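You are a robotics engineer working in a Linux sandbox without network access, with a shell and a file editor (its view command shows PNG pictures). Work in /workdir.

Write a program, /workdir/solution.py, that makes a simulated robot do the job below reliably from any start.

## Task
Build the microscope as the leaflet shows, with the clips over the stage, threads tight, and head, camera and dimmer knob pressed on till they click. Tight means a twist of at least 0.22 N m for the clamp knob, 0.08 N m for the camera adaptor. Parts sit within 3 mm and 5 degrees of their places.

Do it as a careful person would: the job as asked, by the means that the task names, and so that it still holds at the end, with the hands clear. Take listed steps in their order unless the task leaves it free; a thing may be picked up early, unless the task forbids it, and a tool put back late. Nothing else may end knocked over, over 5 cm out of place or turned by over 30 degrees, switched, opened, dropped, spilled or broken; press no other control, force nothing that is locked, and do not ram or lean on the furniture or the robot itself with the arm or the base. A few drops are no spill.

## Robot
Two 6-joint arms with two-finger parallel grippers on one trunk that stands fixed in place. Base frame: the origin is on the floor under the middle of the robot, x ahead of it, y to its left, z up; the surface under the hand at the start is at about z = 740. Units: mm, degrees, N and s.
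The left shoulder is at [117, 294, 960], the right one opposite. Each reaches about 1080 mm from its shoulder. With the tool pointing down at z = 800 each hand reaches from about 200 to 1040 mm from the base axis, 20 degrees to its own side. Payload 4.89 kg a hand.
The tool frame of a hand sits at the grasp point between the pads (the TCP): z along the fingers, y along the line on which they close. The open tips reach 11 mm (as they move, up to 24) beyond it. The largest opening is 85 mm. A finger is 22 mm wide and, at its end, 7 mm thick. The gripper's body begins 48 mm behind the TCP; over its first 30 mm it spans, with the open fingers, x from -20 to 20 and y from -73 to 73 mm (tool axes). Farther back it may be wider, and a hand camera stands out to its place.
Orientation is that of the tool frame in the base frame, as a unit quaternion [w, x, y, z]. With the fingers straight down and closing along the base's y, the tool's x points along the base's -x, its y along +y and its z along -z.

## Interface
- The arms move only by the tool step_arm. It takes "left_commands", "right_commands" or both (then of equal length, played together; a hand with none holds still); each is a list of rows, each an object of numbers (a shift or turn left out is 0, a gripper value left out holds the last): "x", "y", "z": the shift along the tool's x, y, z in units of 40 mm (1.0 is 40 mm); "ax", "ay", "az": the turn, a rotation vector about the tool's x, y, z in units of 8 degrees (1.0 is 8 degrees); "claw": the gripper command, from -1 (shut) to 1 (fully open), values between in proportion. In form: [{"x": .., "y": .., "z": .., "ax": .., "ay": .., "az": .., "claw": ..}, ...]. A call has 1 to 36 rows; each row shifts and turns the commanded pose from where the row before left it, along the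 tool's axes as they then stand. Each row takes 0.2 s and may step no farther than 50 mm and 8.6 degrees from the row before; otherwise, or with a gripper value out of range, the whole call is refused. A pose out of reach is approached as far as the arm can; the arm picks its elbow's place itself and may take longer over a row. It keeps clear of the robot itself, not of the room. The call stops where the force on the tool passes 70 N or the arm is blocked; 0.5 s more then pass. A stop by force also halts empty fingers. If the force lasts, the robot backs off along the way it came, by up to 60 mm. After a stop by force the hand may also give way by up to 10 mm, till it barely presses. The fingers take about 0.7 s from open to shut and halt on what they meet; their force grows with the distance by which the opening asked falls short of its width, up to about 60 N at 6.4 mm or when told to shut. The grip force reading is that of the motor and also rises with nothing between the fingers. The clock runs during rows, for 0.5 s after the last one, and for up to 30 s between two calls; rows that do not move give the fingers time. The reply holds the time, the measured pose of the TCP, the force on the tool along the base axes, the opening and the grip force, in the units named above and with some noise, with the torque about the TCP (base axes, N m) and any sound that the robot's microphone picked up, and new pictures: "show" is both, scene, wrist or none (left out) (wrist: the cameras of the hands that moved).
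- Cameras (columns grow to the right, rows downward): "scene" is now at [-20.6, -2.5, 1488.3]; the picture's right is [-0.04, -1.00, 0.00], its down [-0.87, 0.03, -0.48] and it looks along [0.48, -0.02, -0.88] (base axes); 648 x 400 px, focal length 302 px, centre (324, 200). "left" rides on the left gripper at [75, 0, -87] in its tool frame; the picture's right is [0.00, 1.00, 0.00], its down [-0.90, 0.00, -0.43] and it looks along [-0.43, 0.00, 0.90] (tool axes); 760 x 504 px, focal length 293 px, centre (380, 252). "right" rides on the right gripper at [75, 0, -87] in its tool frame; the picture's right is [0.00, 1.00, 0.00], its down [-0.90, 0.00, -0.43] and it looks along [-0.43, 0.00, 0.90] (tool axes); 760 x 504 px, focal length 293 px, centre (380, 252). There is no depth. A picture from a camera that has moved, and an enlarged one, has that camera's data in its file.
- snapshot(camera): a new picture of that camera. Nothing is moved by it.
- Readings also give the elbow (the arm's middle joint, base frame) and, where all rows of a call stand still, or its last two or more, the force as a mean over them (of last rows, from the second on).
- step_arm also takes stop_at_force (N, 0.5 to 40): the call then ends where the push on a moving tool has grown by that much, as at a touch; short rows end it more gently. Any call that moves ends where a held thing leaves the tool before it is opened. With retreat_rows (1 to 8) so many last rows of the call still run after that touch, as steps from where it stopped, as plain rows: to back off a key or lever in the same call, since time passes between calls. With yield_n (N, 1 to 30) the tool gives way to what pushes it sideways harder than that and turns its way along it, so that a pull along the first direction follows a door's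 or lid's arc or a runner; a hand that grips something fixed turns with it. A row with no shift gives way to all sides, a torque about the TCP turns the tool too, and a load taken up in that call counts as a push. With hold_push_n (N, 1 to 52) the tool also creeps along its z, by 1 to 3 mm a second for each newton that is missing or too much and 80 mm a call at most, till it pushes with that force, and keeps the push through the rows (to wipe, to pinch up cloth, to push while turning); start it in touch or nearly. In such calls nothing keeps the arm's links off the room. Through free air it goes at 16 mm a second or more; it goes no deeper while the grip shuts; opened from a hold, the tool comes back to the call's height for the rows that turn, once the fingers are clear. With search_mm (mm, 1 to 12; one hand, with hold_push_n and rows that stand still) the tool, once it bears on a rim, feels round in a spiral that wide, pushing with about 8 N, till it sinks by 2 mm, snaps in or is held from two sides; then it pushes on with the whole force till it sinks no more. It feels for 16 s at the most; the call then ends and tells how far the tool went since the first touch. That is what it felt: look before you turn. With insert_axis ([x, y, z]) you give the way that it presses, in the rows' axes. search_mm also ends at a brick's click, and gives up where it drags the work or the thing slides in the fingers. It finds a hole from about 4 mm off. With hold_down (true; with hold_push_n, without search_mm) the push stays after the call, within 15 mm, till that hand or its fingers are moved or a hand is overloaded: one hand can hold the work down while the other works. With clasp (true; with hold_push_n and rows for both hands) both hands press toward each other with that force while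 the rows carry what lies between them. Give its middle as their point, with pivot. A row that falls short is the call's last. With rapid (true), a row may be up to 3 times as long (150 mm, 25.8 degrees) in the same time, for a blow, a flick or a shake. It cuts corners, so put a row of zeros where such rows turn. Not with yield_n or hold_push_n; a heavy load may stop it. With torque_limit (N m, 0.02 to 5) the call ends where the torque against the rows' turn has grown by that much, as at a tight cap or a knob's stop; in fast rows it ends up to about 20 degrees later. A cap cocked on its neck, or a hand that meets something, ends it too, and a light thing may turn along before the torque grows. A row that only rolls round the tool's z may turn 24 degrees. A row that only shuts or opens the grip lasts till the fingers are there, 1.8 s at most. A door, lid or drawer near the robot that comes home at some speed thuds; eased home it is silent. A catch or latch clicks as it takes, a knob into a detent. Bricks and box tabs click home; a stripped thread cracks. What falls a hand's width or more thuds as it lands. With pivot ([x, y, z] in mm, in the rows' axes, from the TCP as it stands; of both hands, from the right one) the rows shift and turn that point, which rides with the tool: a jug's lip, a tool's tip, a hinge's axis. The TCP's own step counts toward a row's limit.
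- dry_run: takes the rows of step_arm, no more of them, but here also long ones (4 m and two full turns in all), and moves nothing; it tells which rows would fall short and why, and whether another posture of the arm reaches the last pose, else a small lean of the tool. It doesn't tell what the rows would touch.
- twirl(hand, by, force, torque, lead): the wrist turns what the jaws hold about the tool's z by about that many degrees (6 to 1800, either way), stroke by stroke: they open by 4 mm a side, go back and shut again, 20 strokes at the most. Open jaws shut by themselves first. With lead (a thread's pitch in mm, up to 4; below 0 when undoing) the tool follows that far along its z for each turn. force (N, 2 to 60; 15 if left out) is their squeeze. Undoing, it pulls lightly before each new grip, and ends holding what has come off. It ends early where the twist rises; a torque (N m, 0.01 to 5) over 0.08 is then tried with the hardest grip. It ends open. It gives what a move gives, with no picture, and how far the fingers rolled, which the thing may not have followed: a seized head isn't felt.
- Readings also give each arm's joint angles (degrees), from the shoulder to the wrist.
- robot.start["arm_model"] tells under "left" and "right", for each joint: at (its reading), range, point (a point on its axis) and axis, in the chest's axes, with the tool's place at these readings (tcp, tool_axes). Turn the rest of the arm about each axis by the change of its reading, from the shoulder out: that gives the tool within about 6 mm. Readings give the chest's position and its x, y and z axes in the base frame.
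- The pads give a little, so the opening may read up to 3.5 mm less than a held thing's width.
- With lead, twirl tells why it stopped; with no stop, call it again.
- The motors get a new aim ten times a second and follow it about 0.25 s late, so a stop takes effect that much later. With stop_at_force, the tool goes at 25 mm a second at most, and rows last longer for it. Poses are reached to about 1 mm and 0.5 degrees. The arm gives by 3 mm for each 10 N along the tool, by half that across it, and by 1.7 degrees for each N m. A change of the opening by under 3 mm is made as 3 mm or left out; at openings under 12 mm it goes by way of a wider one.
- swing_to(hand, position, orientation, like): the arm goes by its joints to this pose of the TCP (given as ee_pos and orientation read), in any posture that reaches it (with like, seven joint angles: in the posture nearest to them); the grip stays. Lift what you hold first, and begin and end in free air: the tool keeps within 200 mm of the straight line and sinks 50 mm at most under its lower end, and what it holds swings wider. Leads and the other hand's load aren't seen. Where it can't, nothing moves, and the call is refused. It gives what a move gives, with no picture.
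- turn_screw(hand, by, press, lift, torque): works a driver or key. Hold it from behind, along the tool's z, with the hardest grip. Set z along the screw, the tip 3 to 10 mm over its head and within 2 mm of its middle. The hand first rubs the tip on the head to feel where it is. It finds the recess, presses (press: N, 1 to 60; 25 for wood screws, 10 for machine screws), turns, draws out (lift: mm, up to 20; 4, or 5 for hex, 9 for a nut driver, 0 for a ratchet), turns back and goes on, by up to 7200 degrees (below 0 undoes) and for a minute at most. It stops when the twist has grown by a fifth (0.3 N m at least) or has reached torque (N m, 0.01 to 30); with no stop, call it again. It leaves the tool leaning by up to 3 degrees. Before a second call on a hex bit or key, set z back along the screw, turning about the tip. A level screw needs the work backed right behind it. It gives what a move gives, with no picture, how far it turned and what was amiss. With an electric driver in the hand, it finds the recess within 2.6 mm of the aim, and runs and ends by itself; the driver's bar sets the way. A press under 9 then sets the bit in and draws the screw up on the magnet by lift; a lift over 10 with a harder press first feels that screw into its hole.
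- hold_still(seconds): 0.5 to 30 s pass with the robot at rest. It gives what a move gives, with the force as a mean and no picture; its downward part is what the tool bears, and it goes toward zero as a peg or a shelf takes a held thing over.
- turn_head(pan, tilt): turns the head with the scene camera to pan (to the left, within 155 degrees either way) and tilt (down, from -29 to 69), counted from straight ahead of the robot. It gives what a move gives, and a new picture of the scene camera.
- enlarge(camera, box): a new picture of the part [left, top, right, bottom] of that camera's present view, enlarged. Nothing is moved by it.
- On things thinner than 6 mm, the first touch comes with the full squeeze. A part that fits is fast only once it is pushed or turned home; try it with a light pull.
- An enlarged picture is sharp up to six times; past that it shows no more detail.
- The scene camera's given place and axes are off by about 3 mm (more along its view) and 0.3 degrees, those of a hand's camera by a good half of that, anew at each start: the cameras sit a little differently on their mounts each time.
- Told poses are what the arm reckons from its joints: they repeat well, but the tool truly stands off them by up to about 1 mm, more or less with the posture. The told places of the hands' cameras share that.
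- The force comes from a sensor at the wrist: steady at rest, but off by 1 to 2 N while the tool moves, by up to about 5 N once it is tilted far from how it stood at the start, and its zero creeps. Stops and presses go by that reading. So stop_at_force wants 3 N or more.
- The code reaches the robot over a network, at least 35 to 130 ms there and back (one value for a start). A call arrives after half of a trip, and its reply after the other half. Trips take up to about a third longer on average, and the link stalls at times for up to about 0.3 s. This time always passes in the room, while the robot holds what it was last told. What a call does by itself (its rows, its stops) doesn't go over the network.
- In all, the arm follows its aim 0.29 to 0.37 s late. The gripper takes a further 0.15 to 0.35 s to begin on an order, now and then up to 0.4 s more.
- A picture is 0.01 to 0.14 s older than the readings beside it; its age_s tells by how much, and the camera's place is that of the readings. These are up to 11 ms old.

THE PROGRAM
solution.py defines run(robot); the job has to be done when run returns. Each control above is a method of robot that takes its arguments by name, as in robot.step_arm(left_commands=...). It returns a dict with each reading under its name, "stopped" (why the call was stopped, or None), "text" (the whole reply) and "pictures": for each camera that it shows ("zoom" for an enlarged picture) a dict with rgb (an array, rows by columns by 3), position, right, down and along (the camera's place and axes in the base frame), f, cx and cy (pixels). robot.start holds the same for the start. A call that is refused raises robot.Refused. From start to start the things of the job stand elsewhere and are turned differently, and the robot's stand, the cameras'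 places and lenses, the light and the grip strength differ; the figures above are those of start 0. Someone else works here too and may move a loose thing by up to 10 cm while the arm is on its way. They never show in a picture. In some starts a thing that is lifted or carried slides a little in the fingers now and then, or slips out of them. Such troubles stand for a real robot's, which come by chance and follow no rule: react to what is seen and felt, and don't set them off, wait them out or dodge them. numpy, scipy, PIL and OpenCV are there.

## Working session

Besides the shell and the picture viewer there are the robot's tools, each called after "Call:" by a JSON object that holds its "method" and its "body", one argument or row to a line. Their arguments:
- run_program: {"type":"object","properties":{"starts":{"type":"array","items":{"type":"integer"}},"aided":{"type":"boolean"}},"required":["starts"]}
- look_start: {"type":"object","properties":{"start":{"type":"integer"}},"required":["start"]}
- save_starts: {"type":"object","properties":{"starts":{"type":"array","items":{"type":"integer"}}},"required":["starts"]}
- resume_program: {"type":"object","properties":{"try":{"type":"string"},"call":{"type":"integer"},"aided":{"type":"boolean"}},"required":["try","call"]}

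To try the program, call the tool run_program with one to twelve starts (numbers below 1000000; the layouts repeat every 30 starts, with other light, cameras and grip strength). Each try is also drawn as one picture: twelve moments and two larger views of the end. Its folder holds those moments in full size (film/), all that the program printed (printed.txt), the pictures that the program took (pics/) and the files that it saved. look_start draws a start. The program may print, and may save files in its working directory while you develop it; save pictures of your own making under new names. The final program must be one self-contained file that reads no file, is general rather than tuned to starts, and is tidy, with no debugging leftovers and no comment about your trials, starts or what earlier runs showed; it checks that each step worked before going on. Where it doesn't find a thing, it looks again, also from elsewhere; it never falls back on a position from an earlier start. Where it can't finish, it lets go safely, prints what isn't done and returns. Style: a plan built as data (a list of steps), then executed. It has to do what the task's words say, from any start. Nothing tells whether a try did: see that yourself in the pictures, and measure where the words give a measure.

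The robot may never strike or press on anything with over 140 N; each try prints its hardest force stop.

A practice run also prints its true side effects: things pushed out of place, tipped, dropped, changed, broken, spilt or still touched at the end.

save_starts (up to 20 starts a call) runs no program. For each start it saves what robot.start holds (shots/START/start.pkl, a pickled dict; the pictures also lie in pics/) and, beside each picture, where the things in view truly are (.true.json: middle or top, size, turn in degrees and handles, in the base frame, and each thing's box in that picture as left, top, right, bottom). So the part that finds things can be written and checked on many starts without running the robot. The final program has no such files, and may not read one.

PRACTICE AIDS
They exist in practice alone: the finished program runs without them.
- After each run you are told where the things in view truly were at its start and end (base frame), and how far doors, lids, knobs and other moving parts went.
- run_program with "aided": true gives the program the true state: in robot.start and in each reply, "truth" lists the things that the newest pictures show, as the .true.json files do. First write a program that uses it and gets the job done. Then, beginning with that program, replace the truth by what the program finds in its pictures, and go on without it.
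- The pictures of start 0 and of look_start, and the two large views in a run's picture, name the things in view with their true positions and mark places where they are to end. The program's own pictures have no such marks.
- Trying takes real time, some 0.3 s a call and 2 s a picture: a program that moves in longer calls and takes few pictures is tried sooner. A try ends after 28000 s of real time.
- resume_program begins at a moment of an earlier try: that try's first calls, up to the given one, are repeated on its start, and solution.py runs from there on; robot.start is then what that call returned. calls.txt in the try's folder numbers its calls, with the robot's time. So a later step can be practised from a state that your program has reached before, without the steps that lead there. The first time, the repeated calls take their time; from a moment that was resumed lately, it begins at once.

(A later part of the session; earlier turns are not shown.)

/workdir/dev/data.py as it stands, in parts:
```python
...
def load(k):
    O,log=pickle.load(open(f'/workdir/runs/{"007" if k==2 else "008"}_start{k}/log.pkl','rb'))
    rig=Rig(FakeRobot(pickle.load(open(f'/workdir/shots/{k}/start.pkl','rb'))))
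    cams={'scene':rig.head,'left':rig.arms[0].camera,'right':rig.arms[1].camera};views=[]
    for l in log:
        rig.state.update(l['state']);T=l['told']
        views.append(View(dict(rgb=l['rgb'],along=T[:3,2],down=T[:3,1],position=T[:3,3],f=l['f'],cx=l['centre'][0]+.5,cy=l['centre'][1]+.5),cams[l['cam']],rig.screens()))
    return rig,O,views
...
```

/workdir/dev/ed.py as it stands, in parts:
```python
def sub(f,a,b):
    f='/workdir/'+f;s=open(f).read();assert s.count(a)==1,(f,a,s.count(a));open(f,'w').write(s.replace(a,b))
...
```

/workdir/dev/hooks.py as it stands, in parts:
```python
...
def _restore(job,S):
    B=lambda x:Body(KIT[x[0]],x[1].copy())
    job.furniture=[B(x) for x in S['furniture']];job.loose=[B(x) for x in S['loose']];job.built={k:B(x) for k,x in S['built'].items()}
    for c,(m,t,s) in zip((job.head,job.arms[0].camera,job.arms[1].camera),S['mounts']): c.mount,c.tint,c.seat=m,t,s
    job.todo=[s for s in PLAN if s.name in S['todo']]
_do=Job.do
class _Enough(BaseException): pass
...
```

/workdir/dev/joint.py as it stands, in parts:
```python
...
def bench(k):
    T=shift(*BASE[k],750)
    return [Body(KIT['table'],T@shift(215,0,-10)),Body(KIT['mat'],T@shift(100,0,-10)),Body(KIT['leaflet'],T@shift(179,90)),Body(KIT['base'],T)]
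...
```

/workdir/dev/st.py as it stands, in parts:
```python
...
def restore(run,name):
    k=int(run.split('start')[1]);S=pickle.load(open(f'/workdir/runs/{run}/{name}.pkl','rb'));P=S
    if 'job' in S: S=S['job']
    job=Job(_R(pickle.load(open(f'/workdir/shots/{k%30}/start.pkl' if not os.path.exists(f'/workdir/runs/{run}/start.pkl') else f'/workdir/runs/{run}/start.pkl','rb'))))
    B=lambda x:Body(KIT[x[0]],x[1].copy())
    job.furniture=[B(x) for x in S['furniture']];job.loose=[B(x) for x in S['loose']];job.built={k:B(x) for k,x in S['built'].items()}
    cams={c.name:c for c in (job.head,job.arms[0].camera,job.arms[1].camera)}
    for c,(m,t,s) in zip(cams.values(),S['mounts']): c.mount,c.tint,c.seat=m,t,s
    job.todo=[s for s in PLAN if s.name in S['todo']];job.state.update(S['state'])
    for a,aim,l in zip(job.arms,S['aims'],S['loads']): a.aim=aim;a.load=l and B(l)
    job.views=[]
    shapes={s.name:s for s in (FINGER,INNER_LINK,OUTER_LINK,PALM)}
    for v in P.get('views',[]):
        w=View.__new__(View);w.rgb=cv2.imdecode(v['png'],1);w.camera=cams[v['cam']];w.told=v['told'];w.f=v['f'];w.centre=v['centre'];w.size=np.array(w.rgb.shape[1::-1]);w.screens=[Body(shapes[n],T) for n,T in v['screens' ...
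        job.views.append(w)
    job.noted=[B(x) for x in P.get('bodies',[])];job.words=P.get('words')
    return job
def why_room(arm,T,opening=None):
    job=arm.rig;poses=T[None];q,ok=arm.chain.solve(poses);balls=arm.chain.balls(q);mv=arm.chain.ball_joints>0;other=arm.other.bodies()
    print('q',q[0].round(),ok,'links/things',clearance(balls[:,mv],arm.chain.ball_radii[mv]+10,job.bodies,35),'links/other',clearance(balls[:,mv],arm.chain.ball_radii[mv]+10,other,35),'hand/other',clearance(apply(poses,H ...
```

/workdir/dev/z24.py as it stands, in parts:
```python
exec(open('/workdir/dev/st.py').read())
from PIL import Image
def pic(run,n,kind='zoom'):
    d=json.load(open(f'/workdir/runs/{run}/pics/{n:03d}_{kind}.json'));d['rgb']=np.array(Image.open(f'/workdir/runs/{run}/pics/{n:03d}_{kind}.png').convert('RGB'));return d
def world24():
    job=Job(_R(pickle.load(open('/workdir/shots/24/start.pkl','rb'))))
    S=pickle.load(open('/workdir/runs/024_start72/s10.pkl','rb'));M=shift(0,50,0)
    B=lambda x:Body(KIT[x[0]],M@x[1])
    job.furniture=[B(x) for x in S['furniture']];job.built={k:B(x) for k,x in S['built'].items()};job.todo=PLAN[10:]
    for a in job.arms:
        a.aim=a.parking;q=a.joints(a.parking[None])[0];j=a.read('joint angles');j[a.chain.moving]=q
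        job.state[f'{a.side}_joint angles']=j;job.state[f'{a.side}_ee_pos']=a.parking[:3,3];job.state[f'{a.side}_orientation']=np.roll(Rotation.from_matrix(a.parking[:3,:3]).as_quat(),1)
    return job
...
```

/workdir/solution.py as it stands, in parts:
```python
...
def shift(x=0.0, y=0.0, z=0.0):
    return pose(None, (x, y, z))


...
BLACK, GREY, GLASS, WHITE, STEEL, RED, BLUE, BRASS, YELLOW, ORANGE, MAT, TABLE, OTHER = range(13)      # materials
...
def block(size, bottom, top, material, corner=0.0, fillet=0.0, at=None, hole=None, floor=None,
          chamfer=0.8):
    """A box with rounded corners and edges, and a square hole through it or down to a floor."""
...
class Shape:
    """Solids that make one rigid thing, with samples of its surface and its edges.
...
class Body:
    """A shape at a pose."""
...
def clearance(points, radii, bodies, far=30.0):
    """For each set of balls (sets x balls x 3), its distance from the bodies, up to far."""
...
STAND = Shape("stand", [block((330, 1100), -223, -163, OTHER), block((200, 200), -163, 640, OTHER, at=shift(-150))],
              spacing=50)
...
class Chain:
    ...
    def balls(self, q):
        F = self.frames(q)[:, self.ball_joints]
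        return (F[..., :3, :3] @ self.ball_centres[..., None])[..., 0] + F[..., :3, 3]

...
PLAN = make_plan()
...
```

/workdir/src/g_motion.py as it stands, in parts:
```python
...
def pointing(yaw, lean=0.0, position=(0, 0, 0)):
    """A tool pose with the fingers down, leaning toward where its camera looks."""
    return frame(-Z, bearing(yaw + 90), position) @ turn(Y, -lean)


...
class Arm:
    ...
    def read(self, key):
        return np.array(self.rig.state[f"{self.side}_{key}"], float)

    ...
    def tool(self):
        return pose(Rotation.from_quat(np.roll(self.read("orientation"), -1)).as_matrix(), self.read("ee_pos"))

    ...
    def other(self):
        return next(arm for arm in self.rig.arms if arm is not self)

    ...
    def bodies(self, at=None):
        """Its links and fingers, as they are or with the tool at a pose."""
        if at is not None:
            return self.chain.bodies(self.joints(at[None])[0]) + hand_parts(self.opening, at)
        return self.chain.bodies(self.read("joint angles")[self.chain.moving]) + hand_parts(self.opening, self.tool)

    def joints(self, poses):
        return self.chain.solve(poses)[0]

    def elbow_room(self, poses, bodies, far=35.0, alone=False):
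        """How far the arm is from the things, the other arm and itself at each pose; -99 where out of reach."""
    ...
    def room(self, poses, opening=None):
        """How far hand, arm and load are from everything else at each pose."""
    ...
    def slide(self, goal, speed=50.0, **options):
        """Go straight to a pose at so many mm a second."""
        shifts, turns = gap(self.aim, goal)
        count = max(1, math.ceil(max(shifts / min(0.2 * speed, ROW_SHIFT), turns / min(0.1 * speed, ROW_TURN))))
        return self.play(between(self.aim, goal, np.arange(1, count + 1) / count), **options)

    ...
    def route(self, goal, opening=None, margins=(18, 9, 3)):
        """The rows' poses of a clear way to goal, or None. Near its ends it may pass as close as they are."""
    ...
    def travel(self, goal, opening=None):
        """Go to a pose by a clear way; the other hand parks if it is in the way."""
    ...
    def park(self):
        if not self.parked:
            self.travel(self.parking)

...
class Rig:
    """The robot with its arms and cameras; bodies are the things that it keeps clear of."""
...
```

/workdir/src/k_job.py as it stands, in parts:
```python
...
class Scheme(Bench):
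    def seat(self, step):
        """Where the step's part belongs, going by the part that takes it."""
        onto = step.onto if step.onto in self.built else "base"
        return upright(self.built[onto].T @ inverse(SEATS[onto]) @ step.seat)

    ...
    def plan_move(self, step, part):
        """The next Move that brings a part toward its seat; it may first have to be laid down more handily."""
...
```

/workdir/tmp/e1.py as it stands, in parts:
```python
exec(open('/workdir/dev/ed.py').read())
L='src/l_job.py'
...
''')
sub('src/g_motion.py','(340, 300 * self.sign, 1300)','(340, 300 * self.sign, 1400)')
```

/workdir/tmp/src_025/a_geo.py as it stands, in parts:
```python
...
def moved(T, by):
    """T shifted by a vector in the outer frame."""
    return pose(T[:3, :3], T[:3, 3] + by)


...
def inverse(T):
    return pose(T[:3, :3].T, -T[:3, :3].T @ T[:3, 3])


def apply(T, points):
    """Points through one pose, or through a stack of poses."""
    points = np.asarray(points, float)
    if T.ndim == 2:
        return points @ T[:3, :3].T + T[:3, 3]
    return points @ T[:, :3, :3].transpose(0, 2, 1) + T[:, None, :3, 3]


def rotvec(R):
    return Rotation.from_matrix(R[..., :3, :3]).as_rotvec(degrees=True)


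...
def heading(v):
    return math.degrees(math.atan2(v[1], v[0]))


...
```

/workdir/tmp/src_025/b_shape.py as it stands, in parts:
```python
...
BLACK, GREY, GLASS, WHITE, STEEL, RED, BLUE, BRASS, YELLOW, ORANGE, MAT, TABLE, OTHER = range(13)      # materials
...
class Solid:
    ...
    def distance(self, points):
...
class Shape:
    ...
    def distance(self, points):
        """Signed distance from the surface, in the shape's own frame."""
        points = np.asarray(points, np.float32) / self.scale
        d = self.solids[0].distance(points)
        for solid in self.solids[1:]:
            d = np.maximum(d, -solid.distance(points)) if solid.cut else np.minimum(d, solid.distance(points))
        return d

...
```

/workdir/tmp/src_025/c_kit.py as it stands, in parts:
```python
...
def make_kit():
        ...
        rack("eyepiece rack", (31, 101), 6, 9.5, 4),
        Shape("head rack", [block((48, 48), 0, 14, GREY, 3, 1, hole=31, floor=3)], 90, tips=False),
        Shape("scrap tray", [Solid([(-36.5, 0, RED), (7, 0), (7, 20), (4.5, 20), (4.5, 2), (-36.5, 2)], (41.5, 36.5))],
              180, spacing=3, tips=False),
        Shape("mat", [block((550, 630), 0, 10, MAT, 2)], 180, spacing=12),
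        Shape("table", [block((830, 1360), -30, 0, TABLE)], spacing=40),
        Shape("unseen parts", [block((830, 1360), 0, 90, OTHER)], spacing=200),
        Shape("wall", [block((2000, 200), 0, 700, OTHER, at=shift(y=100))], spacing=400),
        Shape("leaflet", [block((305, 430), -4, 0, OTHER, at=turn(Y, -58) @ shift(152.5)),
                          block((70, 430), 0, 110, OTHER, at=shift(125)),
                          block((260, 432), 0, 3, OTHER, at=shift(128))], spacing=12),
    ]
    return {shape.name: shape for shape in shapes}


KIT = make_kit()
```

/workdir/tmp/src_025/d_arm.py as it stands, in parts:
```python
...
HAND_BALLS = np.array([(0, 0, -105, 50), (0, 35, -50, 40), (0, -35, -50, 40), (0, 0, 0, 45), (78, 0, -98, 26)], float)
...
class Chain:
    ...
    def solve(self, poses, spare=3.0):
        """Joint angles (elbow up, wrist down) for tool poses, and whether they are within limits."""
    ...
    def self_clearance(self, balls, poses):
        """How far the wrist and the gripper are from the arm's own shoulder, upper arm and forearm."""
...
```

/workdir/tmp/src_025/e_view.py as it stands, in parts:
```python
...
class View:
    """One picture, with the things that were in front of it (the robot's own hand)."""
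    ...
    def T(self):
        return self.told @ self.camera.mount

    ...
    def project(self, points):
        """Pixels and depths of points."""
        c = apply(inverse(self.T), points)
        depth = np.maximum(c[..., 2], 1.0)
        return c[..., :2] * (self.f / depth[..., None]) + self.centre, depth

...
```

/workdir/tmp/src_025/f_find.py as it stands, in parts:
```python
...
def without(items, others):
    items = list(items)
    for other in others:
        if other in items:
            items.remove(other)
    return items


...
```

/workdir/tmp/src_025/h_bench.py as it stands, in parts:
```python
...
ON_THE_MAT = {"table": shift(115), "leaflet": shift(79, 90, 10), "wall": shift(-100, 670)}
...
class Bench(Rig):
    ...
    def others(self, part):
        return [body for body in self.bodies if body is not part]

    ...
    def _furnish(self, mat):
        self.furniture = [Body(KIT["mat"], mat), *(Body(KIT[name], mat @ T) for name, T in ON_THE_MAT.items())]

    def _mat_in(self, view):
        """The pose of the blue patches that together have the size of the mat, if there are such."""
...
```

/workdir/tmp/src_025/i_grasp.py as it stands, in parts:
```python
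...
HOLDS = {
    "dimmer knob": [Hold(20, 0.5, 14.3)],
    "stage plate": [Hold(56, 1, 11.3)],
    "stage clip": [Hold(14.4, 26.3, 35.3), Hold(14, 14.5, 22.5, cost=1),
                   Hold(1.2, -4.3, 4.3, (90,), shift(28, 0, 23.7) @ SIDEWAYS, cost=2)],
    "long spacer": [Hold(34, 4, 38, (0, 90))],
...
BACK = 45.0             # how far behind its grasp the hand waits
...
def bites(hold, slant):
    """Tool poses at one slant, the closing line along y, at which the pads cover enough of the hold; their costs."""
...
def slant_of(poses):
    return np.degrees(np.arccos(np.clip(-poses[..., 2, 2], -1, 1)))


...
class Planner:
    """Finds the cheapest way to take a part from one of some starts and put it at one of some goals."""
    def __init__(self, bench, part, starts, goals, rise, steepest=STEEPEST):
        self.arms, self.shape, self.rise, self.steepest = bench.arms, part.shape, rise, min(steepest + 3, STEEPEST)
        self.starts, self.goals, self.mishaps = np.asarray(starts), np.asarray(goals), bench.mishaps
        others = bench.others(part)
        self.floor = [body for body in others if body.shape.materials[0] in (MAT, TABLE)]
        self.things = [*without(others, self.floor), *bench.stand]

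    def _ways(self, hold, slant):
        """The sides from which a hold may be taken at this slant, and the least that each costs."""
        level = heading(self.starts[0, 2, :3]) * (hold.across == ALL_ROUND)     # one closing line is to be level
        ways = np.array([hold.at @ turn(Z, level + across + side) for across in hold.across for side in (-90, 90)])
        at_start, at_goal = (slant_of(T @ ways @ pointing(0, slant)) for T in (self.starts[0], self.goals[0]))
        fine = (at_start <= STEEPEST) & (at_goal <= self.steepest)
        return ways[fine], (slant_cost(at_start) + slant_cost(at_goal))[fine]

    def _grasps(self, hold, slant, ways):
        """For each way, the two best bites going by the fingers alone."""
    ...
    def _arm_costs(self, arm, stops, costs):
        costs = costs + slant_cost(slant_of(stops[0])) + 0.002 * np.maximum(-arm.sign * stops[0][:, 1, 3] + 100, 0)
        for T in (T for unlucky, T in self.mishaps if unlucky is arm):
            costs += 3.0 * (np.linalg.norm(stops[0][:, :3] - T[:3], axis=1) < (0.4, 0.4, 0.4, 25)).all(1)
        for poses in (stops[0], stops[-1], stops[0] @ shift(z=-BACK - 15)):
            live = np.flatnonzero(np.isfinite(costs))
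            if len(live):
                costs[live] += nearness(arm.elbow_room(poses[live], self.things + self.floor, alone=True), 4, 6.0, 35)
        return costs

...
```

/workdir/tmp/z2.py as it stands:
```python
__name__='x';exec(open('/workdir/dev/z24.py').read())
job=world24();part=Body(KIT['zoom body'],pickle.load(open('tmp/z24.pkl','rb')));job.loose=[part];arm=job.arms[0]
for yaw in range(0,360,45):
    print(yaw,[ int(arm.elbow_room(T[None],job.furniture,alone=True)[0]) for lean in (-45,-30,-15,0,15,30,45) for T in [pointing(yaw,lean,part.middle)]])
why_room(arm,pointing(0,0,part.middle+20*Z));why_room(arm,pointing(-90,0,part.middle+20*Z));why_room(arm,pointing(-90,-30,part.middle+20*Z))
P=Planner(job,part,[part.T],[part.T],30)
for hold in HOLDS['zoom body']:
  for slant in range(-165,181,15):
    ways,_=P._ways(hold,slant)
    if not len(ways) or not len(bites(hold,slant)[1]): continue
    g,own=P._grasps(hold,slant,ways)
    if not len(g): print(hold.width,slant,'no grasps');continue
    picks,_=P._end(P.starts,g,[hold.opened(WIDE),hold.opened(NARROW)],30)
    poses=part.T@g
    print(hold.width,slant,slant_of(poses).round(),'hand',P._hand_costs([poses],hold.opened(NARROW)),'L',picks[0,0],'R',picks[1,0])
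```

View /workdir/runs/025_start24/film.png

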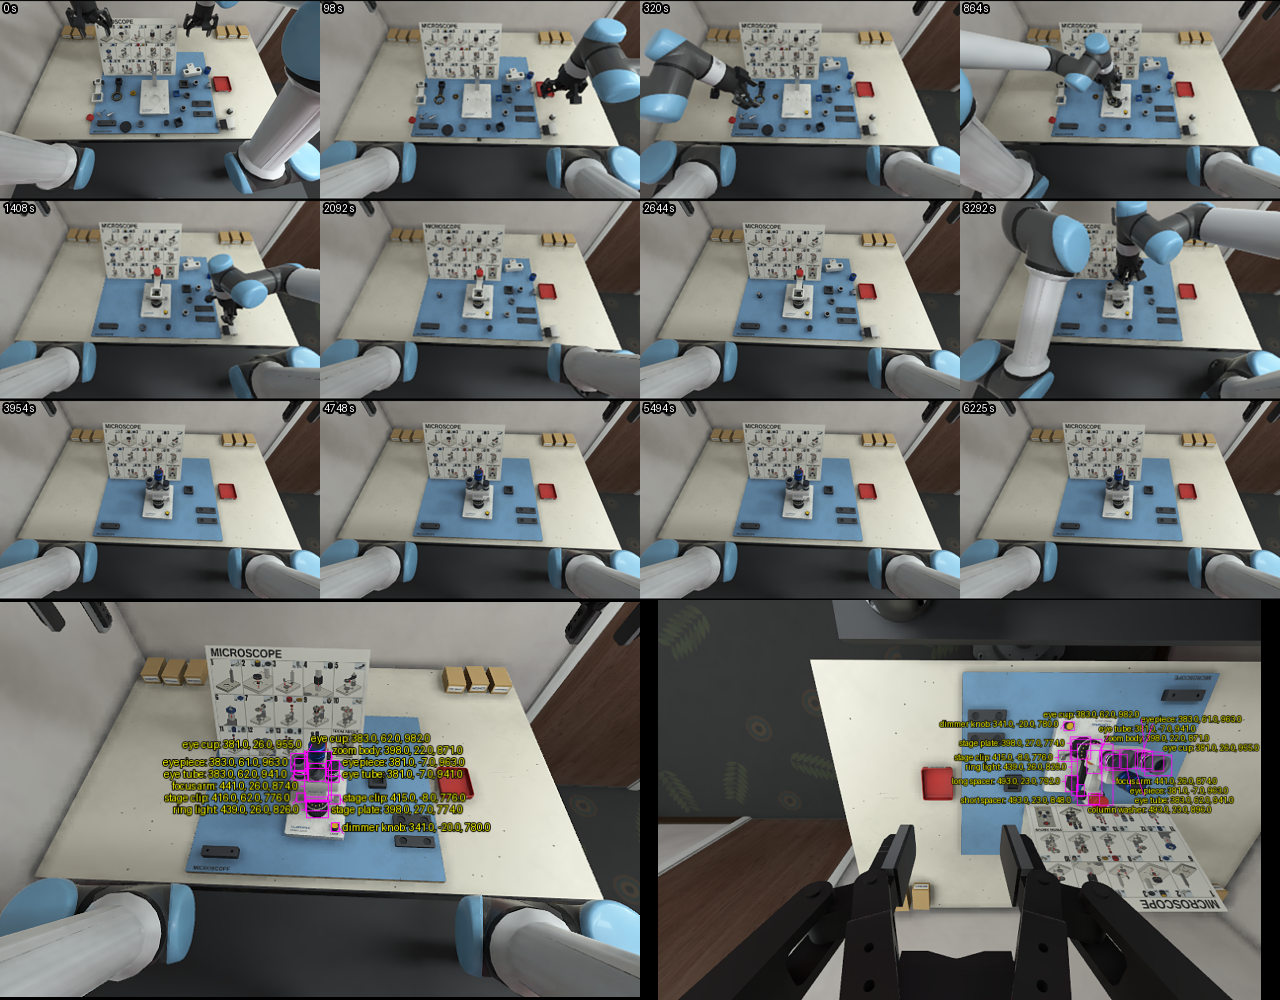

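```bash
cd /workdir && cat > tmp/w1.py <<'EOF'
__name__='x';exec(open('/workdir/dev/z24.py').read())
job=restore('024_start72','s10')
print(job.furniture[0].T[:3,3], heading(job.furniture[0].T[:3,0]))
import glob
print(sorted(glob.glob('runs/024_start72/pics/*scene*png'))[:3])
d=pic('024_start72',int(sorted(glob.glob('runs/024_start72/pics/*scene*png'))[1].split('/')[-1][:3]),'scene')
v=View(d,job.head,[])
im=cv2.resize(d['rgb'],None,fx=2,fy=2,interpolation=cv2.INTER_CUBIC)
M=job.furniture[0].T
for (x,z,c) in ((530,0,(255,0,0)),(430,0,(0,255,0)),(430,80,(0,0,255))):
    p=v.project(apply(M,np.array([(x,y,z) for y in range(-680,681,20)],float)))[0]
    for q in p: cv2.circle(im,(int(q[0]*2),int(q[1]*2)),1,c,-1)
Image.fromarray(im[:400]).save('tmp/a.png')
EOF
OMP_NUM_THREADS=1 python tmp/w1.py; cat dev/lib.py | head -20
```

```text
[495.77 -24.23 739.11] 0.1201320496649039
['runs/024_start72/pics/000_scene.png', 'runs/024_start72/pics/006_scene.png', 'runs/024_start72/pics/027_scene.png']
import glob,pickle,json,time,sys,os
_src=''.join(open(f).read() for f in sorted(glob.glob('/workdir/src/*.py')))
open('/workdir/tmp/_all.py','w').write(_src)
exec(compile(_src,'/workdir/tmp/_all.py','exec'))
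np.set_printoptions(precision=2,suppress=True,linewidth=170)
def overlay(view,bodies,screens=(),color=(255,0,255),most=900,gamma=.75,im=None):
    if im is None: im=(255*(view.rgb/255.)**gamma).astype('u1')
    for b in bodies:
        t=Trace(b,view,[s for s in screens if s is not b],1,most)
        if t.count:
            for p in view.project(apply(b.T,t.local))[0]:
                cv2.circle(im,(int(p[0]*16),int(p[1]*16)),14,color,-1,cv2.LINE_AA,4)
    return im
def sheet(ims,out,cols=4,sc=1.0):
    h=max(i.shape[0] for i in ims);w=max(i.shape[1] for i in ims)
    ims=[np.pad(i,((0,h-i.shape[0]),(0,w-i.shape[1]),(0,0))) for i in ims]
    while len(ims)%cols: ims.append(ims[0]*0)
    im=np.vstack([np.hstack(ims[i:i+cols]) for i in range(0,len(ims),cols)])
    if sc!=1: im=cv2.resize(im,None,fx=sc,fy=sc,interpolation=cv2.INTER_AREA)
    cv2.imwrite(out,im[:,:,::-1])
```

View /workdir/tmp/a.png

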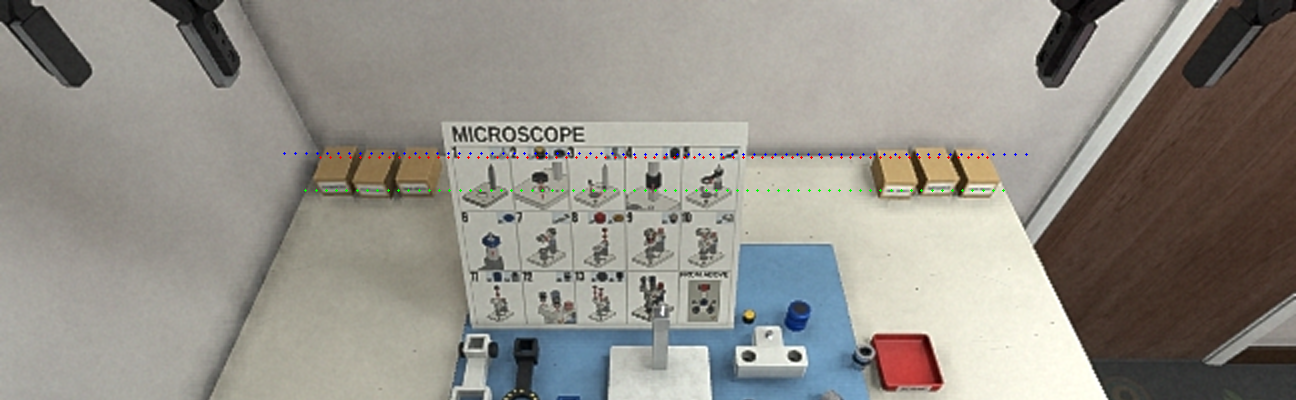

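```bash
cd /workdir && cat > tmp/e2.py <<'EOF'
exec(open('/workdir/dev/ed.py').read())
import re
for f in ('src/g_motion.py','src/i_grasp.py'):
    s=open('/workdir/'+f).read();s=re.sub(r'\b(rig|self|bench)\.stand\b',r'\1.surroundings',s);open('/workdir/'+f,'w').write(s)
sub('src/g_motion.py',"""                clearance(balls[:, moving], self.chain.ball_radii[moving] + 10, [*other, *self.rig.surroundings], far),
""","""                clearance(balls[:, moving], self.chain.ball_radii[moving] + 10, other + self.rig.surroundings, far),
""")
sub('src/g_motion.py',"""            opening, bodies = self.opening if opening is None else opening, [*self.rig.bodies, *self.rig.surroundings]
""","""            opening, bodies = self.opening if opening is None else opening, [*self.rig.bodies, *self.rig.surroundings]
""")
sub('src/g_motion.py',"""        self.surroundings = [Body(STAND, chest)]
""","""        self.surroundings = [Body(STAND, chest)]        # these are kept clear of too, but aren't looked at
""")
sub('src/c_kit.py',"""        Shape("leaflet", [""","""        Shape("back wall", [block((200, 2000), 0, 900, OTHER, at=shift(100)),
                            block((120, 1360), 0, 60, OTHER, at=shift(-60))], spacing=400),     # with its row of boxes
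        Shape("leaflet", [""")
sub('src/h_bench.py',"""for name, T in ON_THE_MAT.items())]
""","""for name, T in ON_THE_MAT.items())]
        self.surroundings[1:] = [Body(KIT["back wall"], mat @ shift(530))]
""")
sub('dev/st.py',"*job.stand]","*job.surroundings]")
sub('dev/st.py',"    job.views=[]\n","    job.views=[];job.surroundings[1:]=[Body(KIT['back wall'],job.furniture[0].T@shift(530))]\n")
sub('dev/hooks.py',"    job.todo=[s for s in PLAN if s.name in S['todo']]\n","    job.todo=[s for s in PLAN if s.name in S['todo']];job.surroundings[1:]=[Body(KIT['back wall'],job.furniture[0].T@shift(530))]\n")
sub('dev/z24.py',"job.todo=PLAN[10:]\n","job.todo=PLAN[10:];job.surroundings[1:]=[Body(KIT['back wall'],job.furniture[0].T@shift(530))]\n")
EOF
python tmp/e2.py && python dev/build.py && python dev/lint.py; cp tmp/clean_025.py solution.py; OMP_NUM_THREADS=1 python dev/z24.py 2>&1 | head -12
```

```text
2996 lines
True [ 252.64 -322.93  771.95] [[   0.11    0.99    0.02  257.5 ]
 [  -0.43    0.06   -0.9  -289.35]
 [  -0.89    0.09    0.44  756.2 ]
 [   0.      0.      0.      1.  ]]
there is no room to take the zoom body
44.94491744041443
[[  59.9 -419.9  959.9]
 [  35.6 -284.1  959.9]
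 [ 179.7 -391.3 1366.7]
 [ 545.3 -325.9 1241.2]
 [ 522.9 -200.8 1241.2]
 [ 621.3 -183.2 1141.2]] [[-170.  170.]
```

```bash
cd /workdir && cat >> tmp/z2.py <<'EOF'
EOF
OMP_NUM_THREADS=1 python tmp/z2.py 2>&1 | cut -c1-260 | head -70; grep -n "" runs/025_start24/calls.txt | sed -n '1,3p'
```

```text
0 [35, 35, 35, 10, -25, -74, -106]
45 [35, 35, 35, 10, -10, -35, -60]
90 [13, 31, 16, 10, 11, 12, -99]
135 [-37, -24, -6, 10, 33, 35, -99]
180 [-106, -73, -25, 10, 35, 35, 35]
225 [-60, -35, -10, 10, 35, 35, 35]
270 [-99, 12, 11, 10, 16, 31, 13]
315 [-99, 35, 32, 10, -6, -24, -37]
q [ 65.  49.  72. 121.  90.  65.] [ True] links/things [35] links/other [35] hand/other [32] self [76.77] hand [5.12]
q [ 65.  49.  72. 121.  90. -25.] [ True] links/things [35] links/other [35] hand/other [35] self [67.93] hand [9.45]
q [ 69.  70.  28.  70. 100. -19.] [ True] links/things [35] links/other [35] hand/other [35] self [56.3] hand [10.07]
40 -120 [56. 56.] hand [0.17 0.14] L [inf inf] R [inf inf]
40 -105 [41. 41.] hand [0. 0.] L [inf inf] R [inf inf]
40 -90 [27. 27.] hand [0. 0.] L [inf inf] R [inf inf]
40 -75 [12. 12.] hand [0. 0.] L [inf inf] R [inf inf]
40 -60 [6. 6.] hand [0. 0.] L [inf inf] R [inf inf]
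40 -45 no grasps
40 -30 no grasps
40 -15 no grasps
40 15 no grasps
40 30 no grasps
40 45 no grasps
40 60 [6. 6.] hand [0. 0.] L [inf inf] R [inf inf]
40 75 [12. 12.] hand [0. 0.] L [inf inf] R [inf inf]
40 90 [27. 27.] hand [0. 0.] L [inf inf] R [inf inf]
40 105 [41. 41.] hand [0. 0.] L [inf inf] R [inf inf]
40 120 [56. 56.] hand [inf inf] L [inf inf] R [inf inf]
65 -120 [56. 56.] hand [0.2  0.16] L [inf inf] R [inf inf]
65 -105 [41. 41.] hand [0. 0.] L [inf inf] R [inf inf]
65 -90 [27. 27.] hand [0. 0.] L [inf inf] R [inf inf]
65 -75 [12. 12.] hand [0. 0.] L [inf inf] R [inf inf]
65 -60 [6. 6.] hand [0. 0.] L [inf inf] R [inf inf]
65 -45 [20. 20.] hand [0. 0.] L [inf inf] R [inf inf]
65 -30 [34. 34.] hand [0. 0.] L [inf inf] R [inf inf]
65 -15 [49. 49.] hand [0. 0.] L [inf inf] R [inf inf]
65 15 [49. 49.] hand [0. 0.] L [inf inf] R [inf inf]
65 30 [34. 34.] hand [0. 0.] L [inf inf] R [inf inf]
65 45 [20. 20.] hand [0. 0.] L [inf inf] R [inf inf]
65 60 [6. 6.] hand [0. 0.] L [inf inf] R [inf inf]
65 75 [12. 12.] hand [0. 0.] L [inf inf] R [inf inf]
65 90 [27. 27.] hand [0. 0.] L [inf inf] R [inf inf]
65 105 [41. 41.] hand [0. 0.] L [inf inf] R [inf inf]
65 120 [56. 56.] hand [0.53 0.39] L [inf inf] R [inf inf]
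1:1 1.2 s step_arm
2:2 2.7 s step_arm
3:3 4.8 s step_arm
```

```bash
cd /workdir && cat > tmp/z3.py <<'EOF'
__name__='x';exec(open('/workdir/dev/z24.py').read())
job=world24();part=Body(KIT['zoom body'],pickle.load(open('tmp/z24.pkl','rb')));job.loose=[part]
P=Planner(job,part,[part.T],[part.T],30)
def why(arm,T):
    poses=T[None];q,ok=arm.chain.solve(poses);balls=arm.chain.balls(q);mv=arm.chain.ball_joints>0;other=arm.other.bodies(arm.other.parking)
    th={b.shape.name:int(clearance(balls[:,mv],(arm.chain.ball_radii+arm.chain.berths)[mv],[b],35)[0]) for b in P.things+P.floor}
    return (q[0].round().astype(int).tolist(),bool(ok[0]),{k:v for k,v in th.items() if v<35},'L/O',[int(clearance(balls[:,mv],arm.chain.ball_radii[mv]+10,[o],35)[0]) for o in other[:8]],'H/O',[int(clearance(apply(poses,HAND_BALLS[:,:3]),HAND_BALLS[:,3]+10,[o],35)[0]) for o in other[:4]],'self',int(arm.chain.self_clearance(balls,poses)[0]-15))
for hold in HOLDS['zoom body'][1:]:
  for slant in (-105,-75,-60,45,60,75,90,105):
    ways,_=P._ways(hold,slant)
    if not len(ways) or not len(bites(hold,slant)[1]): continue
    g,own=P._grasps(hold,slant,ways)
    if not len(g): continue
    T=part.T@g[0];print(hold.width,slant,'cam heading',round(heading(T[:3,0])),'axis',T[:3,2])
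    for arm in job.arms:
        for U in (T,T@shift(z=-60))[:2 if arm.side=='left' else 1]: print('   ',arm.side,*why(arm,U))
    if hold.width==65 and slant>40: pass
EOF
OMP_NUM_THREADS=1 python tmp/z3.py 2>&1 | cut -c1-230 | head -70
```

```text
40 -105 cam heading -91 axis [ 0.11 -0.65 -0.75]
    left [60, 47, 105, 192, 76, 157] True {'ring light': 5, 'focus arm': -38, 'stand': 15} L/O [35, 35, 35, 35, 35, 35, 35, 35] H/O [35, 35, 35, 35] self 89
    left [59, 39, 112, 191, 76, 155] True {'focus arm': 3, 'stand': 23} L/O [35, 35, 35, 35, 35, 35, 35, 35] H/O [35, 35, 35, 35] self 90
    right [34, 12, 151, 143, 127, -51] False {} L/O [35, 35, 35, 35, 35, 35, 35, 35] H/O [35, 35, 35, 35] self 8
40 -75 cam heading -87 axis [ 0.1  -0.19 -0.98]
    left [65, 45, 87, 145, 90, 158] True {'stand': 3} L/O [35, 29, 35, 35, 35, 35, 35, 35] H/O [35, 35, 35, 35] self 76
    left [65, 39, 89, 139, 90, 158] True {'stand': -12} L/O [35, 35, 35, 35, 35, 35, 35, 35] H/O [35, 35, 35, 35] self 76
    right [8, -3, 166, 166, 102, -85] False {} L/O [35, 35, 35, 35, 35, 35, 35, 35] H/O [35, 35, 35, 35] self -53
40 -60 cam heading -86 axis [ 0.08  0.07 -0.99]
    left [66, 49, 74, 121, 96, 160] True {'stand': 0} L/O [35, 22, 35, 35, 35, 35, 35, 35] H/O [35, 35, 35, 35] self 70
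    left [67, 45, 71, 114, 96, 161] True {'stand': -10} L/O [35, 35, 35, 35, 35, 35, 35, 35] H/O [35, 35, 35, 35] self 70
    right [-12, -17, 170, 157, 85, -105] False {} L/O [35, 35, 35, 35, 35, 35, 35, 35] H/O [35, 35, 35, 35] self -80
40 60 cam heading 94 axis [ 0.08  0.07 -0.99]
    left [66, 49, 74, 121, 96, -20] True {'stand': 0} L/O [35, 22, 35, 35, 35, 35, 35, 35] H/O [35, 35, 35, 35] self 61
    left [67, 45, 71, 114, 96, -19] True {'stand': -10} L/O [35, 35, 35, 35, 35, 35, 35, 35] H/O [35, 35, 35, 35] self 61
    right [-12, -17, 170, 157, 85, 75] False {} L/O [35, 35, 35, 35, 35, 35, 35, 35] H/O [35, 35, 35, 35] self -80
40 75 cam heading 93 axis [ 0.1  -0.19 -0.98]
    left [65, 45, 87, 145, 90, -22] True {'stand': 3} L/O [35, 29, 35, 35, 35, 35, 35, 35] H/O [35, 35, 35, 35] self 67
    left [65, 39, 89, 139, 90, -22] True {'stand': -12} L/O [35, 35, 35, 35, 35, 35, 35, 35] H/O [35, 35, 35, 35] self 67
    right [8, -3, 166, 166, 102, 95] False {} L/O [35, 35, 35, 35, 35, 35, 35, 35] H/O [35, 35, 35, 35] self -53
40 90 cam heading 91 axis [ 0.11 -0.43 -0.89]
    left [63, 44, 98, 168, 84, -24] True {'focus arm': 19, 'stand': 13} L/O [35, 35, 35, 35, 35, 35, 35, 35] H/O [35, 35, 35, 35] self 75
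    left [62, 36, 102, 164, 84, -24] True {'stand': -2} L/O [35, 35, 35, 35, 35, 35, 35, 35] H/O [35, 35, 35, 35] self 76
    right [24, 4, 159, 157, 116, 112] False {} L/O [35, 35, 35, 35, 35, 35, 35, 35] H/O [35, 35, 35, 35] self -10
40 105 cam heading 89 axis [ 0.11 -0.65 -0.75]
    left [60, 47, 105, 192, 76, -23] True {'ring light': 5, 'focus arm': -38, 'stand': 15} L/O [35, 35, 35, 35, 35, 35, 35, 35] H/O [35, 35, 35, 35] self 84
    left [59, 39, 112, 191, 76, -25] True {'focus arm': 3, 'stand': 23} L/O [35, 35, 35, 35, 35, 35, 35, 35] H/O [35, 35, 35, 35] self 85
    right [34, 12, 151, 143, 127, 129] False {} L/O [35, 35, 35, 35, 35, 35, 35, 35] H/O [35, 35, 35, 35] self 36
65 -105 cam heading -91 axis [ 0.11 -0.65 -0.75]
    left [62, 48, 99, 188, 78, 158] True {'ring light': 21, 'focus arm': -23, 'stand': 24} L/O [35, 35, 35, 35, 35, 35, 35, 35] H/O [35, 35, 35, 35] self 88
    left [61, 40, 107, 187, 77, 157] True {'focus arm': 11, 'stand': 14} L/O [35, 35, 35, 35, 35, 35, 35, 35] H/O [35, 35, 35, 35] self 89
    right [29, 8, 156, 148, 128, -57] False {} L/O [35, 35, 35, 35, 35, 35, 35, 35] H/O [35, 35, 35, 35] self 6
65 -75 cam heading -87 axis [ 0.1  -0.19 -0.98]
    left [66, 47, 80, 139, 91, 159] True {'stand': -1} L/O [35, 16, 35, 35, 35, 35, 35, 35] H/O [35, 35, 35, 35] self 75
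    left [66, 41, 81, 134, 91, 159] True {'stand': -14} L/O [35, 35, 35, 35, 35, 35, 35, 35] H/O [35, 35, 35, 35] self 75
    right [-3, -17, 169, 158, 100, -97] False {} L/O [35, 35, 35, 35, 35, 35, 35, 35] H/O [35, 35, 35, 35] self -70
65 -60 cam heading -86 axis [ 0.08  0.07 -0.99]
    left [68, 53, 64, 115, 96, 162] True {'stand': -1} L/O [35, 20, 27, 35, 35, 35, 35, 35] H/O [35, 35, 35, 35] self 70
    left [68, 50, 61, 108, 96, 162] True {'stand': -10} L/O [35, 35, 35, 35, 35, 35, 35, 35] H/O [35, 35, 35, 35] self 70
    right [-29, -41, 171, 132, 84, -122] False {'stand': -44} L/O [35, 35, 35, 35, 35, 35, 35, 35] H/O [35, 35, 35, 35] self -78
65 45 cam heading 95 axis [ 0.06  0.33 -0.94]
    left [69, 63, 42, 88, 100, -15] True {'stand': 3} L/O [35, 35, 35, 35, 35, 35, 35, 35] H/O [35, 35, 35, 35] self 58
    left [70, 65, 29, 78, 100, -14] True {'stand': 0} L/O [35, 35, 35, 35, 35, 35, 35, 35] H/O [35, 35, 35, 35] self 58
    right [-51, -49, 169, 107, 75, 33] False {'stand': -67} L/O [35, 35, 35, 35, 35, 35, 35, 35] H/O [35, 35, 35, 35] self -60
65 60 cam heading 94 axis [ 0.08  0.07 -0.99]
    left [68, 53, 64, 115, 96, -18] True {'stand': -1} L/O [35, 20, 27, 35, 35, 35, 35, 35] H/O [35, 35, 35, 35] self 62
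    left [68, 50, 61, 108, 96, -18] True {'stand': -10} L/O [35, 35, 35, 35, 35, 35, 35, 35] H/O [35, 35, 35, 35] self 62
    right [-29, -41, 171, 132, 84, 58] False {'stand': -44} L/O [35, 35, 35, 35, 35, 35, 35, 35] H/O [35, 35, 35, 35] self -78
65 75 cam heading 93 axis [ 0.1  -0.19 -0.98]
    left [66, 47, 80, 139, 91, -21] True {'stand': -1} L/O [35, 16, 35, 35, 35, 35, 35, 35] H/O [35, 35, 35, 35] self 68
    left [66, 41, 81, 134, 91, -21] True {'stand': -14} L/O [35, 35, 35, 35, 35, 35, 35, 35] H/O [35, 35, 35, 35] self 68
    right [-3, -17, 169, 158, 100, 83] False {} L/O [35, 35, 35, 35, 35, 35, 35, 35] H/O [35, 35, 35, 35] self -70
65 90 cam heading 91 axis [ 0.11 -0.43 -0.89]
    left [64, 46, 92, 164, 85, -22] True {'stand': 7} L/O [35, 30, 35, 35, 35, 35, 35, 35] H/O [35, 35, 35, 35] self 75
    left [64, 38, 97, 160, 84, -23] True {'stand': -7} L/O [35, 35, 35, 35, 35, 35, 35, 35] H/O [35, 35, 35, 35] self 75
    right [17, -2, 163, 160, 117, 105] False {} L/O [35, 35, 35, 35, 35, 35, 35, 35] H/O [35, 35, 35, 35] self -34
65 105 cam heading 89 axis [ 0.11 -0.65 -0.75]
    left [62, 48, 99, 188, 78, -22] True {'ring light': 21, 'focus arm': -23, 'stand': 24} L/O [35, 35, 35, 35, 35, 35, 35, 35] H/O [35, 35, 35, 35] self 83
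    left [61, 40, 107, 187, 77, -23] True {'focus arm': 11, 'stand': 14} L/O [35, 35, 35, 35, 35, 35, 35, 35] H/O [35, 35, 35, 35] self 84
    right [29, 8, 156, 148, 128, 123] False {} L/O [35, 35, 35, 35, 35, 35, 35, 35] H/O [35, 35, 35, 35] self 6
```

```bash
cd /workdir && cat > tmp/e3.py <<'EOF'
exec(open('/workdir/dev/ed.py').read())
sub('src/i_grasp.py',"""        others = bench.others(part)
        self.floor = [body for body in others if body.shape.materials[0] in (MAT, TABLE)]
        self.things = [*without(others, self.floor), *bench.surroundings]
""","""        self.others = bench.others(part)
        self.floor = [body for body in self.others if body.shape.materials[0] in (MAT, TABLE)]
        self.things = without(self.others, self.floor) + bench.surroundings
""")
sub('src/i_grasp.py',"arm.elbow_room(poses[live], self.things + self.floor, alone=True)","arm.elbow_room(poses[live], self.others, alone=True)")
EOF
python tmp/e3.py; cat > tmp/z4.py <<'EOF'
__name__='x';exec(open('/workdir/dev/z24.py').read())
job=world24();part=Body(KIT['zoom body'],pickle.load(open('tmp/z24.pkl','rb')));job.loose=[part]
t=time.time()
m=job.plan_move(PLAN[10],part);print(m.arm.side,m.hold.width,m.cost,slant_of(m.start@m.grasp),m.goal[:3,3],time.time()-t)
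T=part.T@m.grasp@shift(z=-BACK);t=time.time();r=m.arm.route(T,m.opening);print(r and len(r),m.arm.room(np.array([T,part.T@m.grasp@shift(z=-20)]),m.opening),time.time()-t)
for a in job.arms: print(a.joints(a.parking[None]),a.room(a.parking[None]))
EOF
OMP_NUM_THREADS=1 python tmp/z4.py
```

```text
Traceback (most recent call last):
  File "/workdir/tmp/z4.py", line 4, in <module>
    m=job.plan_move(PLAN[10],part);print(m.arm.side,m.hold.width,m.cost,slant_of(m.start@m.grasp),m.goal[:3,3],time.time()-t)
  File "/workdir/tmp/_all.py", line 2439, in plan_move
    raise Cramped(f"there is no room to take the {part.shape.name}")
x.Cramped: there is no room to take the zoom body
```

```bash
cd /workdir && cat > tmp/z3.py <<'EOF'
__name__='x';exec(open('/workdir/dev/z24.py').read())
job=world24();part=Body(KIT['zoom body'],pickle.load(open('tmp/z24.pkl','rb')));job.loose=[part]
P=Planner(job,part,[part.T],[part.T],30)
arm=job.arms[0]
def why(arm,T):
    poses=T[None];q,ok=arm.chain.solve(poses);balls=arm.chain.balls(q);mv=arm.chain.ball_joints>0
    d=job.surroundings[0].distance(balls[0])-arm.chain.ball_radii-10;d[~mv]=99;k=d.argmin()
    return int(arm.elbow_room(poses,P.others,alone=True)[0]),int(d[k]),arm.chain.ball_joints[k],balls[0,k].round(),arm.chain.ball_radii[k]
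for hold in HOLDS['zoom body'][1:]:
  for slant in (60,75,90):
    ways,_=P._ways(hold,slant)
    g,own=P._grasps(hold,slant,ways)
    T=part.T@g[0];print(hold.width,slant)
    for U in (T,shift(z=30)@T,T@shift(z=-60)): print('   ',*why(arm,U))
print(arm.chain.points,job.surroundings[0].T, job.head.seat[:3,3])
EOF
OMP_NUM_THREADS=1 python tmp/z3.py 2>&1 | cut -c1-230 | head -70
```

```text
40 60
    0 0 1 [  25.   56. 1240.] 65.0
    -4 -4 1 [  21.   66. 1252.] 65.0
    -10 -10 1 [  15.   74. 1260.] 65.0
40 75
    3 3 1 [  28.   73. 1261.] 65.0
    -3 -3 1 [  22.   86. 1274.] 65.0
    -12 -12 1 [  13.  105. 1292.] 65.0
40 90
    13 13 1 [  39.   77. 1266.] 65.0
    5 5 1 [  31.   92. 1281.] 65.0
    -2 -2 1 [  21.  117. 1304.] 65.0
65 60
    -1 -1 1 [  23.   39. 1216.] 65.0
    -5 -5 1 [  20.   48. 1227.] 65.0
    -10 -10 1 [  15.   53. 1235.] 65.0
65 75
    -1 -1 1 [  23.   63. 1249.] 65.0
    -6 -6 1 [  18.   75. 1262.] 65.0
    -14 -14 1 [  10.   93. 1280.] 65.0
65 90
    7 7 1 [  33.   70. 1257.] 65.0
    1 1 1 [  26.   83. 1272.] 65.0
    -7 -7 1 [  17.  108. 1296.] 65.0
[[  59.9  420.1  959.9]
 [  46.9  282.7  959.9]
 [  30.1  415.9 1383.9]
 [ 417.2  379.4 1333.9]
 [ 405.3  252.9 1333.9]
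 [ 504.7  243.5 1233.8]] [[  1.    0.    0.   -0.1]
 [  0.    1.    0.    0.1]
 [  0.    0.    1.  959.9]
 [  0.    0.    0.    1. ]] [ -19.3   -0.5 1489.6]
```

```bash
cd /workdir && cat > tmp/probe.py <<'EOF'
def run(robot):
    rig=Rig(robot);L,R=rig.arms
    for a in rig.arms:
        a.slide(moved(a.aim, max(0.0, 1150 - a.aim[2, 3]) * Z), 200)
    for a in rig.arms: a.park();print(a.side,a.tool[:3,3],a.read('joint angles'))
    for yaw,lean,pos in ((180,50,(500,250,1250)),(0,50,(500,250,1250)),(150,50,(450,350,1200)),(-30,50,(450,350,1200))):
        T=pointing(yaw,lean,pos)
        if (T@L.camera.seat)[0,2]>-.2: continue
        try: L.travel(T);robot.snapshot(camera='left')
        except Trouble as e: print(e)
    L.park()
    zoom=np.array([[0.11,0.99,0.02,257.5],[-0.43,0.06,-0.9,-289.35],[-0.89,0.09,0.44,756.2],[0,0,0,1]])
    def dry(arm,T):
        s=inverse(arm.aim)@T
        r=robot.dry_run(**{f'{arm.side}_commands':[dict(zip(("x","y","z","ax","ay","az"),map(float,[*s[:3,3]/40,*rotvec(s)/8])))]})
        print(arm.side,T[:3,3].round(),T[:3,2].round(2),arm.joints(T[None])[0].round(),r['text'][:400].replace('\n',' / '))
    for z in (780,850):
        for yaw in (90,-90):
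            dry(L,pointing(yaw,0,(252,-323,z)))
    dry(L,pointing(0,0,(200,-350,850)));dry(L,pointing(0,0,(170,-200,900)))
    for lean in (0,15,30,45):
        dry(R,pointing(90,-lean,(252,-323,780)));dry(R,pointing(-90,lean,(252,-323,780)));dry(R,pointing(-90,-lean,(252,-323,780)))
EOF
python dev/build.py tmp/probe.py; cat dev/build.py
```

```text
3046 lines
import glob,sys,re
s=''.join(open(f).read() for f in sorted(glob.glob('/workdir/src/*.py')))
if len(sys.argv)==1:
    s=s.replace('''    def note(self, *words, **things):
        pass

''','')
    s=re.sub(r'^ *(self|job)\.note\(.*\n','',s,flags=re.M)
    s=s.replace('''            seen = self.recognise(part, views)
            if seen:
''','''            if self.recognise(part, views):
''')
    s=s.replace("""            except Trouble as trouble:
                if attempt""","""            except Trouble:
                if attempt""")
    assert 'note' not in s
for f in sys.argv[1:]: s+='\n\n'+open(f).read()
open('/workdir/solution.py','w').write(s);compile(s,'solution.py','exec');print(s.count('\n'),'lines')
```

Call:
{"method": "run_program", "body": {
  "starts": [24],
  "aided": true
}}

```text
start 24: the program ran to its end; ended at 20 s after 25 calls; force stops 0; side effects: none; picture: runs/027_start24/film.png
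truly, at the start (base frame, mm): stage plate middle [252.0, 165.0, 756.0], turned -88.0 degrees; stage clip middle [328.0, 293.0, 756.0], turned -44.0 degrees; stage clip middle [308.0, 240.0, 756.0], turned 33.0 degrees; long spacer middle [267.0, -92.0, 770.0], turned -69.0 degrees; short spacer middle [441.0, -94.0, 758.0], turned 9.0 degrees; ring light middle [467.0, 230.0, 764.0], turned -90.0 degrees; focus arm middle [458.0, 336.0, 768.0], turned -84.0 degrees; column washer middle [447.0, 145.0, 754.0], turned 115.0 degrees; zoom body middle [258.0, -324.0, 765.0], turned -81.0 degrees; eye tube middle [497.0, -202.0, 769.0], turned 108.0 degrees; eyepiece middle [335.0, -365.0, 758.0], turned 78.0 degrees; eye cup middle [265.0, 92.0, 759.0], turned 151.0 degrees; eye tube middle [340.0, -120.0, 769.0], turned -131.0 degrees; eyepiece middle [263.0, -34.0, 768.0], turned -138.0 degrees; eye cup middle [428.0, -151.0, 759.0], turned 6.0 degrees; dimmer knob middle [210.0, 8.0, 750.0], turned 85.0 degrees
truly, at the end (base frame, mm): stage plate middle [252.0, 165.0, 756.0], turned -88.0 degrees; stage clip middle [328.0, 293.0, 756.0], turned -44.0 degrees; stage clip middle [308.0, 240.0, 756.0], turned 33.0 degrees; long spacer middle [267.0, -92.0, 770.0], turned -69.0 degrees; short spacer middle [441.0, -94.0, 758.0], turned 9.0 degrees; ring light middle [467.0, 230.0, 764.0], turned -90.0 degrees; focus arm middle [458.0, 336.0, 768.0], turned -84.0 degrees; column washer middle [447.0, 145.0, 754.0], turned 115.0 degrees; zoom body middle [258.0, -324.0, 765.0], turned -81.0 degrees; eye tube middle [497.0, -202.0, 769.0], turned 108.0 degrees; eyepiece middle [335.0, -365.0, 758.0], turned 78.0 degrees; eye cup middle [265.0, 92.0, 759.0], turned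 151.0 degrees; eye tube middle [340.0, -120.0, 769.0], turned -131.0 degrees; eyepiece middle [263.0, -34.0, 768.0], turned -138.0 degrees; eye cup middle [428.0, -151.0, 759.0], turned 6.0 degrees; dimmer knob middle [210.0, 8.0, 750.0], turned 85.0 degrees
's body; short by 71.0 mm and 10.0 degrees; another posture of the arm reaches the last pose)
right [ 252. -323.  780.] [ 0.  0. -1.] [-12. -15. 168. 152.  90.  78.] right hand would fall short: row 1 (row 1: the arm would meet the robot's body; short by 71.0 mm and 10.0 degrees; another posture of the arm reaches the last pose)
right [ 252. -323.  780.] [ 0.  0. -1.] [-12. -15. 168. 152.  90.  78.] right hand would fall short: row 1 (row 1: the arm would meet the robot's body; short by 71.0 mm and 10.0 degrees; another posture of the arm reaches the last pose)
right [ 252. -323.  780.] [-0.   -0.26 -0.97] [  7.  -4. 163. 157. 105. -82.] right hand would fall short: row 1 (row 1: the arm would meet the robot's body; short by 41.0 mm and 6.0 degrees; no clear posture reaches the last pose from here; it does with the tool turned by [0.0, -14.0, 4.0] degrees about the base axes)
right [ 252. -323.  780.] [ 0.   -0.26 -0.97] [  7.  -4. 163. 157. 105.  98.] right hand would fall short: row 1 (row 1: the arm would meet the robot's body; short by 50.0 mm and 7.0 degrees; no clear posture reaches the last pose from here; it does with the tool turned by [0.0, 14.0, -4.0] degrees about the base axes)
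right [ 252. -323.  780.] [ 0.    0.26 -0.97] [-33. -29. 170. 133.  77.  56.] right hand would fall short: row 1 (row 1: the arm would meet the robot's body; short by 105.0 mm and 15.0 degrees; another posture of the arm reaches the last pose)
right [ 252. -323.  780.] [-0.   -0.5  -0.87] [ 21.   5. 157. 150. 118. -66.] every row is in reach
right [ 252. -323.  780.] [ 0.   -0.5  -0.87] [ 21.   5. 157. 150. 118. 114.] every row is in reach
right [ 252. -323.  780.] [ 0.    0.5  -0.87] [-51. -27. 169. 117.  72.  35.] right hand would fall short: row 1 (row 1: the arm would meet the robot's body; short by 166.0 mm and 25.0 degrees; no clear posture reaches the last pose from here; it does with the tool turned by [-15.0, 0.0, 0.0] degrees about the base axes)
right [ 252. -323.  780.] [-0.   -0.71 -0.71] [ 30.  14. 150. 137. 128. -50.] every row is in reach
right [ 252. -323.  780.] [ 0.   -0.71 -0.71] [ 30.  14. 150. 137. 128. 130.] every row is in reach
right [ 252. -323.  780.] [ 0.    0.71 -0.71] [-62.  -9. 167. 116.  70.  21.] right hand would fall short: row 1 (row 1: the arm would meet the robot's body; short by 194.0 mm and 31.0 degrees; no clear posture reaches the last pose from here; it does with the tool turned by [0.0, 11.0, 11.0] degrees about the base axes)
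```

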